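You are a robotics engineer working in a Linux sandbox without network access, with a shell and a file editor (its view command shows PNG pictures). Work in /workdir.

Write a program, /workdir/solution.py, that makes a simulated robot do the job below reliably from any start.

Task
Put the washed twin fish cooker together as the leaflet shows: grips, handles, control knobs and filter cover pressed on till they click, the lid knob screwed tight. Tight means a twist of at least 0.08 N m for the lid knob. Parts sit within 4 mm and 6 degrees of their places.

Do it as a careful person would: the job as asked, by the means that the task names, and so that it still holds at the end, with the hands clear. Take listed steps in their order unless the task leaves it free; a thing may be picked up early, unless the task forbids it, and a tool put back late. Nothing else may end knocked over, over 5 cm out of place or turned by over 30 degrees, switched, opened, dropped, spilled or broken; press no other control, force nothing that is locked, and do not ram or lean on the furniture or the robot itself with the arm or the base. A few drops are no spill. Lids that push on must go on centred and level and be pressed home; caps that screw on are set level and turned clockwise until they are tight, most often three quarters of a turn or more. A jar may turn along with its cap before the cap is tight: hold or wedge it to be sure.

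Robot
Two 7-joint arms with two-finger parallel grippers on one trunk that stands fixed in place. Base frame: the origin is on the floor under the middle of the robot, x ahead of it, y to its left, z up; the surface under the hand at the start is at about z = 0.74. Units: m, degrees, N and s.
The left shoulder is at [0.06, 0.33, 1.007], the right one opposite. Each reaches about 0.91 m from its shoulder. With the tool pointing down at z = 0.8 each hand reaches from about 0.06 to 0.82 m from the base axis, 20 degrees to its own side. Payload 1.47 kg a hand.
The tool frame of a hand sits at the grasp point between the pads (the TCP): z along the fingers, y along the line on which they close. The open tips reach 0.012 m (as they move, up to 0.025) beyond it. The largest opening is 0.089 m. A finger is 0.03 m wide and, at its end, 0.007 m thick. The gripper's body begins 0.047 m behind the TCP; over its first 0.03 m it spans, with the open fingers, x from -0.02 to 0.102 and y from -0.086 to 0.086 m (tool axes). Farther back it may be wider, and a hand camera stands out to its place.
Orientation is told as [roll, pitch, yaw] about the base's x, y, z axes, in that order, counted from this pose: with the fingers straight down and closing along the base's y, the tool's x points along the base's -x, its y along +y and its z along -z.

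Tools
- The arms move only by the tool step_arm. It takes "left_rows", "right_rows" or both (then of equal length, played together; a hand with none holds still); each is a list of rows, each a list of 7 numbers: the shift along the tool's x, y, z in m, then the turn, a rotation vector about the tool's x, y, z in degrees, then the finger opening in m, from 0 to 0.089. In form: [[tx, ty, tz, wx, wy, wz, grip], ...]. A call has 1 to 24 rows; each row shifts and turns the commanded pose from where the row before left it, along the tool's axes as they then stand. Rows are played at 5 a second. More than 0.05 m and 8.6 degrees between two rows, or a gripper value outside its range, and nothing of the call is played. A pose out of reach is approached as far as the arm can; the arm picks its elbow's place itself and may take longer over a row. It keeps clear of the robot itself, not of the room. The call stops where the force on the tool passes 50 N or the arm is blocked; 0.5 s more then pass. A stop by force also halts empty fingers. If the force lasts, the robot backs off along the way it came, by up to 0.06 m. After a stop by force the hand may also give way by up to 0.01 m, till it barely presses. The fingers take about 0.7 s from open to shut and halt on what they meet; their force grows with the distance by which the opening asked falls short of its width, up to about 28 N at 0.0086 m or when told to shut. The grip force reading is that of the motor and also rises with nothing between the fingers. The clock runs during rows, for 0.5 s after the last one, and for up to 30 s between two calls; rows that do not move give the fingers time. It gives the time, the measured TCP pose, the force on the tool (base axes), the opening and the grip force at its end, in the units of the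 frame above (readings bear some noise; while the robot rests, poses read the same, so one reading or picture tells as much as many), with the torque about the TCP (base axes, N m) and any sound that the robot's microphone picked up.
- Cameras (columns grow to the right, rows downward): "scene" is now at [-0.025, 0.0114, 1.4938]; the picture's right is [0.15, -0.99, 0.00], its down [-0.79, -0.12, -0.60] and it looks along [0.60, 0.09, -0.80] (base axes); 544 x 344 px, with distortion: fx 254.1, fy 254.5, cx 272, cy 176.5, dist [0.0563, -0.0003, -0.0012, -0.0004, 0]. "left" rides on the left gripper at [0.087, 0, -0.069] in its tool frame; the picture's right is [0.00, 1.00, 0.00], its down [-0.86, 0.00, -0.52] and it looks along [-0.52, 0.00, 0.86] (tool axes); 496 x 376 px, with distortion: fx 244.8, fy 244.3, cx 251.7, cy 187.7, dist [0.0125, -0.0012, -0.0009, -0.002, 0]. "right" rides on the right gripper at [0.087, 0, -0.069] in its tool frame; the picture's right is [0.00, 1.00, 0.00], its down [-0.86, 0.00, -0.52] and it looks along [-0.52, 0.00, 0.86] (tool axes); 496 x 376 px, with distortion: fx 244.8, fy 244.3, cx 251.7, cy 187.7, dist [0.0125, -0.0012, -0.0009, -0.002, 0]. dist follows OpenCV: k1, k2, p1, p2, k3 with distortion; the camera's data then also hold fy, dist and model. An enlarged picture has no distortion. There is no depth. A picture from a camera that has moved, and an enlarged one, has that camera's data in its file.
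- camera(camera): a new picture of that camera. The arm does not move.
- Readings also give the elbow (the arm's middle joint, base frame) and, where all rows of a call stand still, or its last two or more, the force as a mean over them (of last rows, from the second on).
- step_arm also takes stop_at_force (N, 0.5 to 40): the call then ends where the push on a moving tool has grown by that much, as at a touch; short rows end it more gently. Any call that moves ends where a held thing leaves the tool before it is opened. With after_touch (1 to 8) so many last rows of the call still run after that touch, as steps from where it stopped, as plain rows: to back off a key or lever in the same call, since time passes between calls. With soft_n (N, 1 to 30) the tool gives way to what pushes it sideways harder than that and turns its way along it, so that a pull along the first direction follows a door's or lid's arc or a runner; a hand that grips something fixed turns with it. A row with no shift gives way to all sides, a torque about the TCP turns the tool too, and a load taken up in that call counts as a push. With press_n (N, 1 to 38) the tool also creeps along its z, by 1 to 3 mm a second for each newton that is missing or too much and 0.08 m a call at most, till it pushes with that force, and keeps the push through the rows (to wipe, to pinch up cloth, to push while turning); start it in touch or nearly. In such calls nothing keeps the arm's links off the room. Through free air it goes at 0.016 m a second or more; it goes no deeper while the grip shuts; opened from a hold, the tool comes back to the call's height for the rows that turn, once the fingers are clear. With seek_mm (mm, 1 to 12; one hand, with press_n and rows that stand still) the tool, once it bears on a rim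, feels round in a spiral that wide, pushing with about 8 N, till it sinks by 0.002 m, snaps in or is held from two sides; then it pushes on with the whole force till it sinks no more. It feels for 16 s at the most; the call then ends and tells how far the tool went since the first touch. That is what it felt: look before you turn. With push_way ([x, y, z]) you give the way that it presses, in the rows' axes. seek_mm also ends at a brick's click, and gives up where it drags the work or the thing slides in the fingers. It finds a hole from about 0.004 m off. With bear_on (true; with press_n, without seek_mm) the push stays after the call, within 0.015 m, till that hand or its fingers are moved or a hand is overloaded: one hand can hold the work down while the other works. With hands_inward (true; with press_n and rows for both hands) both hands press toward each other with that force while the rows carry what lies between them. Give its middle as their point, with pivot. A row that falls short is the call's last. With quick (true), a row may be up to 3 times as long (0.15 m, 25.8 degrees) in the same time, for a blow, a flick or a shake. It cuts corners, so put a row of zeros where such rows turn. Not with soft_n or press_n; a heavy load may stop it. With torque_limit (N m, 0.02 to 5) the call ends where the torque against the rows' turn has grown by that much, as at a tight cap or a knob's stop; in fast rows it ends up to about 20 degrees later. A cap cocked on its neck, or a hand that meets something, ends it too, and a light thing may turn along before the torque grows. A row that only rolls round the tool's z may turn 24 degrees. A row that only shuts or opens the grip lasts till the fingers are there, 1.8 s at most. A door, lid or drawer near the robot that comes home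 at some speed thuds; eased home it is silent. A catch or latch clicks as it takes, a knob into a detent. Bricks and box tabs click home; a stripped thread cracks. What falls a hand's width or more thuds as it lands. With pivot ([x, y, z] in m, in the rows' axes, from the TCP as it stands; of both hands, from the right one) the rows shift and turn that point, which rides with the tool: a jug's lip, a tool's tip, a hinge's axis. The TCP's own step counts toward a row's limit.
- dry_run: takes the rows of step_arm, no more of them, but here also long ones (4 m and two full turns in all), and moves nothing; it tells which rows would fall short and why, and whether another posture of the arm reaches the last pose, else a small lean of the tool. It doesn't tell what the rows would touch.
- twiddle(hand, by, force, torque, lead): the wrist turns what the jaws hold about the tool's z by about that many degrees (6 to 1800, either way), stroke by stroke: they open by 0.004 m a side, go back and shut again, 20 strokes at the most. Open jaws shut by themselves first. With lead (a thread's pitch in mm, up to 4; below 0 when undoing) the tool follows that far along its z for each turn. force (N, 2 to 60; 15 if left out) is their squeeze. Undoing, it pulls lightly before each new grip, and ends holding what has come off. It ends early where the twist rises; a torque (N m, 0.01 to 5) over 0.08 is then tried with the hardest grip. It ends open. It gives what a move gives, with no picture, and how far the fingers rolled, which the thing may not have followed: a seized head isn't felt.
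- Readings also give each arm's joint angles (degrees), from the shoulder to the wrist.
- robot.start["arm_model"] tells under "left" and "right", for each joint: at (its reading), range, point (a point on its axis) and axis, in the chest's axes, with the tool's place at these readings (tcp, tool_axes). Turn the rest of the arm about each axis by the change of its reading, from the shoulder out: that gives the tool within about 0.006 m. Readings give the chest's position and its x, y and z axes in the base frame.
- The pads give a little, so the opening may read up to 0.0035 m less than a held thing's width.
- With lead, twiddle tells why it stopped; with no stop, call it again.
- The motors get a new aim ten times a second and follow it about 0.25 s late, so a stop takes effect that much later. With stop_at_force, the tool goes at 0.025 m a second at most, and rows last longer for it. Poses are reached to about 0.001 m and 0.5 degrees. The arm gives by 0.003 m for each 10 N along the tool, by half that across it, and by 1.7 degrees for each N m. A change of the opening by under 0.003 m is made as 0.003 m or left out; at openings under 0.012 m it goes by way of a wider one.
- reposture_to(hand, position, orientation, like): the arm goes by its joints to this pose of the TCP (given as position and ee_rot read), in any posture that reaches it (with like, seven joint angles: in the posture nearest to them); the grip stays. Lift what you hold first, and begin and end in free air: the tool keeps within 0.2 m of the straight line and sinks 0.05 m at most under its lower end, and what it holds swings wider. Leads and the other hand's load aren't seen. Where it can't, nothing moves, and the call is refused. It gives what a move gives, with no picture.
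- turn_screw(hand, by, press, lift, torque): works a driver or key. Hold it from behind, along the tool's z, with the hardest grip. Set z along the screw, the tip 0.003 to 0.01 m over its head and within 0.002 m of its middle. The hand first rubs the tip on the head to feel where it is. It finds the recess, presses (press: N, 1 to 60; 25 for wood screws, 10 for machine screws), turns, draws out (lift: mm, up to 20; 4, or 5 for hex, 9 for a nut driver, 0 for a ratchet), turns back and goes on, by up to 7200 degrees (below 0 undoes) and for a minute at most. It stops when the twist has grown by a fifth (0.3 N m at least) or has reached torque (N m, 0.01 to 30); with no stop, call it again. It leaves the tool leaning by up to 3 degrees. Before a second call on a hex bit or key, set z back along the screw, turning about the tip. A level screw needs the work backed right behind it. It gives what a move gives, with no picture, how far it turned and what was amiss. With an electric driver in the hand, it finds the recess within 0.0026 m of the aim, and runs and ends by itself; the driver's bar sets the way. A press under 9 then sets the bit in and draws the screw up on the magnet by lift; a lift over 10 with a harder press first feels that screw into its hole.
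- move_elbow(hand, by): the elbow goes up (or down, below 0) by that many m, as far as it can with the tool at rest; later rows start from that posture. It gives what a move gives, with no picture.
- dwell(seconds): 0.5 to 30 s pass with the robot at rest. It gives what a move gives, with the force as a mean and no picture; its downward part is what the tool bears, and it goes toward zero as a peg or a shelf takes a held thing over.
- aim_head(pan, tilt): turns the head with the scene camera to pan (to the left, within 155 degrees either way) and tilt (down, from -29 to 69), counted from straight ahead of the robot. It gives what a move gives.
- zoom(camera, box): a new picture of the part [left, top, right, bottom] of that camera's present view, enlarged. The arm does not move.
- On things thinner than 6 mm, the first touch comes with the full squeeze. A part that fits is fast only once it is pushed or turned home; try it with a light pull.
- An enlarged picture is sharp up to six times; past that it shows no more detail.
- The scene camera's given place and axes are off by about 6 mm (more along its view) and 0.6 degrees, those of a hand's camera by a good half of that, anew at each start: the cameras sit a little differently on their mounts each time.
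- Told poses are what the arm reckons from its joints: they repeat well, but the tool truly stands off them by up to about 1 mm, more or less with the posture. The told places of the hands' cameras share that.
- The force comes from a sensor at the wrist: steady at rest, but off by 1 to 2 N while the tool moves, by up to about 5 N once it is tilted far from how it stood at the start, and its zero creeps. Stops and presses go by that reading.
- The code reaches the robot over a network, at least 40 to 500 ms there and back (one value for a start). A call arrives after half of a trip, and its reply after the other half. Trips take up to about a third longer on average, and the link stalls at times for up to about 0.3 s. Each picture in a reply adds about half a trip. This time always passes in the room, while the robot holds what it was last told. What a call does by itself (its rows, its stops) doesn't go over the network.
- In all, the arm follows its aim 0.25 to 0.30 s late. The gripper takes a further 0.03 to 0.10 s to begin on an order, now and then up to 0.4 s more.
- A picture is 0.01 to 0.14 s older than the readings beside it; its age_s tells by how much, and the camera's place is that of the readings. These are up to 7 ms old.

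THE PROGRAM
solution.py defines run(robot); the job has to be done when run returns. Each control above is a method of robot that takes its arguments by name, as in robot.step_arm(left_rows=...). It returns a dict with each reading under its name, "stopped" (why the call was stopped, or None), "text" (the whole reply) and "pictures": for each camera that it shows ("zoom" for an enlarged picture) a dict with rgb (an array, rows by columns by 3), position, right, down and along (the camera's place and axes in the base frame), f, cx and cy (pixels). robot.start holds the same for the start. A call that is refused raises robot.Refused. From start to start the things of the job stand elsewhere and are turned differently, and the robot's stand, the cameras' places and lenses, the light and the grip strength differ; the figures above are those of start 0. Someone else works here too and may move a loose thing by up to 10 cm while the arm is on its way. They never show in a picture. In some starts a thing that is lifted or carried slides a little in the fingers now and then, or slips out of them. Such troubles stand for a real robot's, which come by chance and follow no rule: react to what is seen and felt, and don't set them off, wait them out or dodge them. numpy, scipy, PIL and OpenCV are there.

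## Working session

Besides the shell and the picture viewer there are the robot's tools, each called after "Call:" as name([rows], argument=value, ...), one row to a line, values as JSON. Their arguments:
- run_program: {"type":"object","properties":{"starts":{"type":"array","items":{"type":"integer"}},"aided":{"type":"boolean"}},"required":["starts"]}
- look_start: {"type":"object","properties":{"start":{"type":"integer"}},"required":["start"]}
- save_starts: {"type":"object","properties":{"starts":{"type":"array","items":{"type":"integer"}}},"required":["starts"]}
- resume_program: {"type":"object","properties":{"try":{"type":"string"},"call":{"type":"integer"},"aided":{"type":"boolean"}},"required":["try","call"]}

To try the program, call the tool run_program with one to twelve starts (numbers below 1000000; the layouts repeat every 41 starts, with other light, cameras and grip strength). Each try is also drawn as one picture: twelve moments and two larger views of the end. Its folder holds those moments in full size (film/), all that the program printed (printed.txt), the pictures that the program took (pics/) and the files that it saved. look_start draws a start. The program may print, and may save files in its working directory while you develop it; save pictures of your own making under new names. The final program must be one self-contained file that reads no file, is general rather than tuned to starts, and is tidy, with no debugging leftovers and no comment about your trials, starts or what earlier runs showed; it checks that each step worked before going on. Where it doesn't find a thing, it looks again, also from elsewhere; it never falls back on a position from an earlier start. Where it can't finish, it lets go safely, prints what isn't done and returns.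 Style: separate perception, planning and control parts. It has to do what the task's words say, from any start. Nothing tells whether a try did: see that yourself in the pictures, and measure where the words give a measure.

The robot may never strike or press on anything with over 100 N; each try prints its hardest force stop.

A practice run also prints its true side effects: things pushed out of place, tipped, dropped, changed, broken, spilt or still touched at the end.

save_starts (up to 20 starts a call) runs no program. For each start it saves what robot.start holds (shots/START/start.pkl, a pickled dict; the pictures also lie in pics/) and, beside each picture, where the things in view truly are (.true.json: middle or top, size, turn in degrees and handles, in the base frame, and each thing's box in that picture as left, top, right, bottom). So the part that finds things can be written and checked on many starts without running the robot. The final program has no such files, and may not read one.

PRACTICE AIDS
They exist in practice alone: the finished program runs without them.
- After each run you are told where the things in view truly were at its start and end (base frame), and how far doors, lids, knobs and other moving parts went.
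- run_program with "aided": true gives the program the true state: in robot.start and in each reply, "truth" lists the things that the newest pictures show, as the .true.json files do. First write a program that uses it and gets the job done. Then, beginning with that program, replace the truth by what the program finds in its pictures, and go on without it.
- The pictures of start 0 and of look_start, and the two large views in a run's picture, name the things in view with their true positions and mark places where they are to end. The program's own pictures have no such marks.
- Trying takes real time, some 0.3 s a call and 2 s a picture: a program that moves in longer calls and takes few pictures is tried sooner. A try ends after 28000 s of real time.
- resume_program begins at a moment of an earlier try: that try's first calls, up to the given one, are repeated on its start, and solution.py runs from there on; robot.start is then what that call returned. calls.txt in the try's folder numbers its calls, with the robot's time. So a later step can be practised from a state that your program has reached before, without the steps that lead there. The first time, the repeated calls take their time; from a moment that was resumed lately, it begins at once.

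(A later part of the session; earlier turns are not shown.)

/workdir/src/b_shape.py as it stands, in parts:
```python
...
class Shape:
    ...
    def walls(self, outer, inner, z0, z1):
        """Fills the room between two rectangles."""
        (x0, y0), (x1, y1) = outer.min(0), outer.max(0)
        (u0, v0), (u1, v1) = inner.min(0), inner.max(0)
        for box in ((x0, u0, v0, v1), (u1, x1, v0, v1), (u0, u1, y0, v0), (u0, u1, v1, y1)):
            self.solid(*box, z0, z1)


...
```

```bash
cd /workdir
sed -n 215,480p src/c_parts.py
```

```text
    """
    centre: tuple
    yaw: float
    width: float
    length: float
    height: float
    slant: float = 0.0
    roll: float = 0.0

    def offset(self, other):
        """How far it lies from another pinch, or from that one's mirror image if they are slanted."""
        return np.abs(self.centre) - np.abs(other.centre) if self.slant else np.subtract(self.centre, other.centre)


def round_pinches(z, diameter, height):
    return [Pinch((0, 0, z), yaw, diameter, 4, height) for yaw in range(0, 180, 30)]


def box_pinches(z, width, depth, height):
    """Across the middle of a box both ways, and near the ends of its long sides."""
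    ends = [(side * (width / 2 - 12), 0, 0, depth) for side in (-1, 1) if width > 50]
    ends += [(0, side * (depth / 2 - 12), 90, width) for side in (-1, 1) if depth > 50]
    return ([Pinch((0, 0, z), 0, depth, min(width, 30), height), Pinch((0, 0, z), 90, width, min(depth, 30), height)]
            + [Pinch((x, y, z), yaw, across, 24, height) for x, y, yaw, across in ends])


def tumbled(roll, pitch):
    return turn((0, 1, 0), pitch) @ turn((1, 0, 0), roll)


@dataclass(eq=False)
class Kind:
    """A sort of thing. The period is the turn after which it is the same again.

    The rests are the turns about its x axis in which it may lie, the tumbles the further turns about x and y in which
    it may end after a fall. After the turns of its twins it has the same outline, and only its mark tells them apart.
    The yaws are a range that it is known to face in. It may come on a stand.
    """
    name: str
    shape: Shape
    period: float
    pinches: list = ()
    count: int = 1
    rests: tuple = (0,)
    tumbles: tuple = ()
    twins: tuple = ((0, 180),)
    mark: object = None
    floors: tuple = (MAT_TOP, TABLE_TOP)
    yaws: tuple = ()
    pointer: bool = False
    fixed: bool = False
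    stand: object = None

    def at_rest(self, place):
        """The pose turned into the nearest attitude in which the thing can lie on a level surface."""
        up, angles = place[2, :3], np.radians(self.rests)[:, None]
        ups = np.vstack([np.cos(angles) * UP + np.sin(angles) * unit(up * (1, 1, 0)), np.eye(3), -np.eye(3)])
        return stood(place, ups[(ups @ up).argmax()])

    def turned_like(self, place, other):
        """Of the poses in which the thing is the same as in the place, the one that is nearest to the other pose."""
        yaw = yaw_of(inverse(place) @ other)
        return place @ flat(0, 0, 0, yaw - wrapped(yaw, self.period))

    def look_alikes(self, place):
        """The pose, and those in which the thing has the same outline."""
        middle = (self.shape.boxes[:, 0].min(0) + self.shape.boxes[:, 1].max(0)) / 2
        return [place] + [place @ about(middle, tumbled(*twin)) for twin in self.twins if self.mark]


TABLE = Kind("table", slab_shape(800, 1500, 30, WOOD), 180, fixed=True)
WIDE_MAT = Kind("wide mat", slab_shape(370, 450, 8, LIGHT), 180, count=2, floors=(TABLE_TOP,), yaws=(-15, 15), fixed=True)
NARROW_MAT = Kind("narrow mat", slab_shape(109, 439, 8, BLUE), 180, floors=(TABLE_TOP,), yaws=(-15, 15), fixed=True)
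LEAFLET = Kind("leaflet", slab_shape(420, 297, 2, LIGHT), 360, rests=(60,), floors=(TABLE_TOP,), yaws=(-130, -50), fixed=True)
WALL = Kind("wall", block_shape((-1500, 1500, -1000, -750, -710, 1500), (400, 650, -1000, 1500, -710, 1500)), 360)
UNSEEN = Kind("unseen things", block_shape((-400, 400, -750, 750, 30, 210), (220, 400, -750, 750, 210, 300)), 360)
FINGERS = Kind("fingers", fingers_shape(), 360)
POINTER = Kind("pointer", mark_shape(17, 1, rectangle(-1, 1, -13, -3)), 360)
GRIP_MARKS = Kind("pin holes and groove", grip_marks_shape(), 180)
SHAFT_HOLE = Kind("shaft hole", mark_shape(0, 1, circle(4.4)), ROUND)
SOCKET = Kind("socket", mark_shape(0, 1, centred(9.8, 16.2, 0, 0, 45.3)), 360)
SLOTS = Kind("slots", mark_shape(12, -1, *[centred(4.3, 38.3, 0, x) for x in (-17.4, 0, 17.4)]), 180)
MOUTH = Kind("mouth", mark_shape(40, 0, centred(27.6, 37.3)), 180)
STAND = Kind("heater stand", block_shape((-68, 68, 61, 115, 0, 64)), 360)
HOUSING = Kind("housing", housing_shape(), 360, floors=(TABLE_TOP,))
POT = Kind("pot", pot_shape(), 180, [Pinch((x, y, 81.4), yaw, 14, 30, 14, -25)
                                     for x, y, yaw in ((0, 87.3, 0), (0, -87.3, 180), (107.3, 0, -90), (-107.3, 0, 90))])
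HEATER = Kind("heater", heater_shape(), 360, [Pinch((0, 88, 113), 0, 48, 30, 30)], tumbles=((-38, 0),), stand=STAND)
LID = Kind("lid", lid_shape(), 360, [Pinch((0, 22, 20), 90, 66, 30, 18)])
GUARD = Kind("guard", guard_shape(), 180, [Pinch((0, 0, 47), 90, 4, 30, 24)])
BASKET = Kind("basket", basket_shape(), 360, [Pinch((0, -61, 73), 90, 24, 30, 20)], 2)
HANDLE = Kind("handle", handle_shape(), 360,
              [Pinch((0, 45, 9), 90, 24, 30, 18), Pinch((0, 8, 9), 90, 22, 30, 16), Pinch((0, -30, 9), 90, 22, 30, 16),
               Pinch((0, -30, 9), 90, 15.5, 30, 22, roll=90)], 2, tumbles=((0, 90), (0, -90), (180, 0)), mark=SOCKET)
GRIP = Kind("side grip", grip_shape(), 180, box_pinches(12, 24, 84, 24) + [Pinch((0, y, 12), 90, 24, 24, 23, roll=90) for y in (-30, 30)],
            2, tumbles=((0, 90), (180, 0)), twins=((0, 90), (0, 180), (0, 270)), mark=GRIP_MARKS)
COVER = Kind("filter cover", cover_shape(), 180, box_pinches(6, 74, 58, 12), tumbles=((180, 0),), mark=SLOTS)
CUP = Kind("drip cup", cup_shape(), 180, box_pinches(31, 33, 43, 18) + box_pinches(9, 33, 43, 18),
           tumbles=((90, 0), (0, 90), (180, 0)), twins=((90, 0), (180, 0), (270, 0)), mark=MOUTH)
GREASE_FILTER = Kind("grease filter", filter_shape(LIGHT), 180, box_pinches(5.5, 57, 41, 7))
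CHARCOAL_FILTER = Kind("charcoal filter", filter_shape(DARK), 180, box_pinches(5.5, 57, 41, 7))
RED_KNOB, WHITE_KNOB = (Kind(name, knob_shape(colour), 360, round_pinches(8.5, 30, 17), tumbles=((90, 0), (180, 0)),
                             mark=SHAFT_HOLE, pointer=True) for name, colour in (("red knob", RED), ("white knob", LIGHT)))
LID_KNOB = Kind("lid knob", lid_knob_shape(), ROUND, round_pinches(21.5, 34, 13) + round_pinches(7.5, 18, 15),
                rests=(0, 180, 62))
PARTS = [HOUSING, POT, HEATER, LID, GUARD, BASKET, HANDLE, COVER, GRIP, CUP, CHARCOAL_FILTER, GREASE_FILTER,
         RED_KNOB, WHITE_KNOB, LID_KNOB]

BULKY, FLOATING = (POT, HEATER, GUARD, BASKET, LID), (POT, GUARD, BASKET, LID)
RESTS, CLICKS, SCREWS = "rests", "clicks", "screws"


@dataclass(frozen=True)
class Step:
    """One part and its seat in the frame of its base, in mm.

    At entry over the seat it meets pins or a rim. Where the fingers can't follow, it is let go at drop over the seat.
    """
    part: Kind
    base: Kind
    seat: tuple
    entry: float
    joint: str = RESTS
    which: int = 0
    drop: float = 0.0

    @property
    def hover(self):
        return (self.entry - self.drop + 10) * MM


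STEPS = [
    Step(CUP, HOUSING, (141.5, 70, 64), 16),
    Step(GRIP, HOUSING, (-140, -20, 90), 13, CLICKS),
    Step(GRIP, HOUSING, (140, -20, 90), 13, CLICKS),
    Step(POT, HOUSING, (0, 0, 28), 30),
    Step(HEATER, HOUSING, (0, 44, 32), 20),
    Step(RED_KNOB, HEATER, (-38, 88, 128), 10, CLICKS),
    Step(WHITE_KNOB, HEATER, (38, 88, 128), 10, CLICKS),
    Step(GUARD, HOUSING, (0, -5, 46), 5),
    Step(BASKET, HOUSING, (-53, -10, 49), 5),
    Step(BASKET, HOUSING, (53, -10, 49), 5),
    Step(HANDLE, BASKET, (0, -133, 83), 11, CLICKS, 0),
    Step(HANDLE, BASKET, (0, -133, 83), 11, CLICKS, 1),
    Step(LID, POT, (0, 0, 93), 7),
    Step(GREASE_FILTER, LID, (0, 22, 10.6), 18.3, drop=17),
    Step(CHARCOAL_FILTER, LID, (0, 22, 19.6), 9.3, drop=8),
    Step(LID_KNOB, LID, (0, -42, 11), 11, SCREWS),
    Step(COVER, LID, (0, 22, 22), 7, CLICKS),
]

DOWN = pose(rotation=np.diag([-1.0, 1.0, -1.0]))
WIDEST = 0.089


def tip_reach(opening):
    """How far the fingertips stand beyond the TCP."""
    return np.interp(opening / MM, (0, 15, 30, 45, 60, 75, 89), (24.4, 25.3, 25.2, 23.7, 21.5, 17.4, 12.6)) * MM


def gripper_boxes(opening):
    """The gripper in the tool's frame. The first two boxes are the pads."""
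    tip, half = tip_reach(opening) / MM, opening / 2 / MM
    pairs = [(15, half, half + 7.5, tip - 40, tip), (9, half + 7, half + 12, tip - 40, tip - 8),
             (14, half, half + 22, tip - 62, tip - 33), (9, 40, 58 + 0.63 * half, -92, -42)]
    boxes = [(-x, x, *sorted((side * y0, side * y1)), z0, z1) for x, y0, y1, z0, z1 in pairs for side in (-1, 1)]
    boxes += [(-24, 24, -52, 52, -150, -47), (-53, -24, -20, 20, -122, -82), (24, 72, -8, 8, -125, -75),
              (68, 104, -15, 15, -98, -55), (-48, 48, -48, 48, -260, -150)]
    return np.reshape(boxes, (-1, 3, 2)).transpose(0, 2, 1) * MM


class Thing:
    """One thing in the room. It moves along with its base, which is another thing, a hand or None.

    Its seat is where it belongs in the frame of its base, once it has been mounted.
    """

    def __init__(self, kind, place):
        self.kind, self.base, self.offset = kind, None, place
        self.seat, self.failed = None, []

    @property
    def pose(self):
        return self.offset if self.base is None else self.base.pose @ self.offset

    @pose.setter
    def pose(self, place):
        self.offset = place if self.base is None else inverse(self.base.pose) @ place

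    @property
    def boxes(self):
        return self.kind.shape.boxes

    @property
    def hull(self):
        """One box round all of its boxes."""
        return np.array([[self.boxes[:, 0].min(0), self.boxes[:, 1].max(0)]])

    @property
    def corners(self):
        return apply(self.pose, corners(self.boxes).reshape(-1, 3))

    @property
    def middle(self):
        points = self.corners
        return (points.min(0) + points.max(0)) / 2

    @property
    def bottom(self):
        return self.lowest(self.pose)

    def lowest(self, place):
        return apply(place, corners(self.boxes))[..., 2].min()

    def grounded(self, place, floor):
        return raised(place, floor - self.lowest(place))

    @property
    def stack(self):
        """The things that bear this one, from the lowest on, and itself."""
        return (self.base.stack if isinstance(self.base, Thing) else []) + [self]

    @property
    def due(self):
        """Where a mounted thing is when it and all that bears it are in their seats."""
        return self.base.due @ self.seat if self.base else self.pose

    def attach(self, base):
        place, self.base = self.pose, base
        self.pose = place

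    @contextlib.contextmanager
    def supposed_at(self, place):
        base, offset = self.base, self.offset
        self.base, self.offset = None, place
        try:
            yield
        finally:
            self.base, self.offset = base, offset

    def borne_by(self, things, firmly=False):
        """The first of the things that is this one or bears it, if any. A floating part isn't borne firmly."""
        if self in things:
            return self
        if isinstance(self.base, Thing) and not (firmly and self.kind in FLOATING):
            return self.base.borne_by(things, firmly)
        return None

    def failures(self, grasp):
        """A cost for being like the grasps that have failed on it."""
        return sum(3 * (gap(grasp.hold, hold)[1] < 25) for hold in self.failed)


def merged(thing, riders):
    """One kind for a thing together with what is mounted on it."""
    shape = Shape(0)
    for rider in riders:
        part, place = rider.kind.shape, inverse(thing.pose) @ rider.pose
        ways = (part.rows[:, 3:12].reshape(-1, 3) @ place[:3, :3].T).reshape(-1, 9)
        shape.rows = np.vstack([shape.rows, np.c_[apply(place, part.rows[:, :3]), ways, part.rows[:, 12:]]])
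        shape.boxes = np.vstack([shape.boxes, np.sort(apply(place, part.boxes), 1)])
    return Kind(thing.kind.name, shape, 360, floors=thing.kind.floors)
```

```bash
cd /workdir; cat src/b_shape.py | head -110; grep -n "def beside" -A8 src/*.py; grep -n "^WIDE\|^NARROW\|WIDE, NARROW" src/d_vision.py
```

```text
# ======================================================================================
# Models: what each thing looks like, the room it takes, where it is held and where it goes
# ======================================================================================

DARK, GREY, LIGHT, RED, ORANGE, BLUE, WOOD = range(7)
SHINY = 2


def rectangle(x0, x1, y0, y1, corner=0.0):
    """A counter-clockwise outline, with rounded corners if asked."""
    if not corner:
        return np.array([(x1, y1), (x0, y1), (x0, y0), (x1, y0)], float)
    centres = rectangle(x0 + corner, x1 - corner, y0 + corner, y1 - corner)
    angles = np.radians(90 * np.arange(4)[:, None] + np.linspace(0, 90, 4))
    return (centres[:, None] + corner * np.stack([np.cos(angles), np.sin(angles)], -1)).reshape(-1, 2)


def centred(width, depth, corner=0.0, x=0.0, y=0.0):
    return rectangle(x - width / 2, x + width / 2, y - depth / 2, y + depth / 2, corner)


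def circle(radius, x=0.0, y=0.0, count=24):
    angles = np.linspace(0, 2 * np.pi, count, endpoint=False)
    return np.c_[x + radius * np.cos(angles), y + radius * np.sin(angles)]


class Shape:
    """Points along a thing's edges, coloured spots, and boxes that fill it. Given in mm, kept in m.

    A point lies on the axis of its edge's rounding and knows the two faces that meet there.
    Its shade is +1 where the thing is darker than what shows beyond the edge, -1 where it is
    lighter, 0 where that depends on the light, and SHINY where glints leave only the hue to go by.
    """

    def __init__(self, spacing):
        self.spacing = spacing
        self.rows = np.zeros((0, 15))
        self.boxes = np.zeros((0, 2, 3))
        self.spots, self.colours = np.zeros((0, 3)), np.zeros(0, int)

    def line(self, start, end, face_a, face_b, radius=0.0, shade=0, crease=False):
        start, end = np.asarray(start, float), np.asarray(end, float)
        count = max(1, int(np.linalg.norm(end - start) / self.spacing + 0.537))
        points = start + (np.arange(count)[:, None] + 0.5) / count * (end - start)
        rest = np.r_[unit(end - start), face_a, face_b, radius * MM, shade, crease]
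        self.rows = np.vstack([self.rows, np.c_[points * MM, np.tile(rest, (count, 1))]])

    def prism(self, outline, z0, z1, radius=0.0, shade=0, crease=False, foot=True):
        """The edges of an upright prism; a clockwise outline gives those of a hole."""
        along = unit(np.roll(outline, -1, 0) - outline)
        out = np.c_[along[:, 1], -along[:, 0], np.zeros(len(outline))]
        before = np.roll(out, 1, 0)
        inset = outline - radius * ((out + before) / (1 + (out * before).sum(1, keepdims=True)))[:, :2]
        for a, b, face, previous in zip(inset, np.roll(inset, -1, 0), out, before):
            self.line([*a, z1 - radius], [*b, z1 - radius], face, UP, radius, shade, crease)
            if foot:
                self.line([*a, z0 + radius], [*b, z0 + radius], face, -UP, radius, shade, crease)
            if np.cross(previous, face)[2] > 0 and z1 - z0 > 2 * radius + self.spacing:
                self.line([*a, z0 + radius], [*a, z1 - radius], previous, face, radius, shade)

    def block(self, x0, x1, y0, y1, z0, z1, radius=0.0, **style):
        self.prism(rectangle(x0, x1, y0, y1, radius * 1.01), z0, z1, radius, **style)
        self.solid(x0, x1, y0, y1, z0, z1)

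    def post(self, x, y, diameter, z0, z1, radius=0.0, **style):
        self.prism(circle(diameter / 2, x, y, 24 if diameter > 12 else 12), z0, z1, radius, **style)
        for a, b in ((0.46, 0.19), (0.35, 0.35), (0.19, 0.46)):
            self.solid(x - a * diameter, x + a * diameter, y - b * diameter, y + b * diameter, z0, z1)

    def paint(self, outline, z, shade, face=UP):
        """The border of a mark on a level face."""
        for a, b in zip(outline, np.roll(outline, -1, 0)):
            out = unit(np.array([b[1] - a[1], a[0] - b[0], 0.0]))
            self.line([*a, z], [*b, z], unit(face + 0.05 * out), face, 0.0, shade, True)

    def tube(self, points, diameter, bend, shade=0):
        """The straight runs of a tube whose runs follow the axes."""
        for a, b in itertools.pairwise(np.array(points, float)):
            along = unit(b - a)
            u = np.roll(np.abs(along), 1)
            v = np.cross(along, u)
            for face_a, face_b in ((u, v), (v, -u), (-u, -v), (-v, u)):
                self.line(a + bend * along, b - bend * along, face_a, face_b, diameter / 2, shade)
            self.solid(*np.c_[np.minimum(a, b) - 0.35 * diameter, np.maximum(a, b) + 0.35 * diameter].ravel())

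    def tint(self, colour, xs, ys, z):
        spots = np.array(list(itertools.product(xs, ys, [z]))) * MM
        self.spots, self.colours = np.vstack([self.spots, spots]), np.r_[self.colours, [colour] * len(spots)]

    def solid(self, x0, x1, y0, y1, z0, z1):
        self.boxes = np.vstack([self.boxes, np.array([[[x0, y0, z0], [x1, y1, z1]]]) * MM])

    def walls(self, outer, inner, z0, z1):
        """Fills the room between two rectangles."""
        (x0, y0), (x1, y1) = outer.min(0), outer.max(0)
        (u0, v0), (u1, v1) = inner.min(0), inner.max(0)
        for box in ((x0, u0, v0, v1), (u1, x1, v0, v1), (u0, u1, y0, v0), (u0, u1, v1, y1)):
            self.solid(*box, z0, z1)


def corners(boxes):
    """The eight corners of each box."""
    return boxes[:, np.array(list(itertools.product((0, 1), repeat=3))), np.arange(3)]

src/d_vision.py:254:def beside(place, distance=4 * MM, count=4):
src/d_vision.py-255-    """Poses a little to each side, from which a fit can get past a like edge next to the right one."""
src/d_vision.py-256-    return [place @ pose((*shift, 0)) for shift in circle(distance, count=count)]
src/d_vision.py-257-
src/d_vision.py-258-
src/d_vision.py-259-def leaning(place, angle=20):
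src/d_vision.py-260-    """The pose leant to each of its sides."""
src/d_vision.py-261-    return [place @ pose(rotation=turn((*axis, 0), angle)) for axis in circle(1, count=4)]
src/d_vision.py-262-
205:VAST, WIDE, NARROW = (12, 10, 8, 6, 4, 3, 2, 1.5, 1), (6, 5, 4, 3, 2, 1.5, 1, 1), (2.5, 2, 1.5, 1, 1)
```

```bash
cd /workdir && ls src && wc -l src/* && cat build.py
```

```text
a_geometry.py
b_shape.py
c_parts.py
d_vision.py
e_search.py
f_arm.py
g_plan.py
h_control.py
i_job.py
   163 src/a_geometry.py
   105 src/b_shape.py
   476 src/c_parts.py
   299 src/d_vision.py
   422 src/e_search.py
   162 src/f_arm.py
   556 src/g_plan.py
   177 src/h_control.py
   594 src/i_job.py
  2954 total
"""python3 build.py [dev [key=value ...] | final]"""
import sys, dev
src=dev.source()
if len(sys.argv)>1 and sys.argv[1]=='dev':
    opts=dict(a.split('=') for a in sys.argv[2:])
    src+=f"\n\nOPTS={opts!r}\n"+open('/workdir/devhooks.py').read()
open('/workdir/solution.py','w').write(src)
compile(src,'solution.py','exec'); print(len(src.split('\n')),'lines')
```

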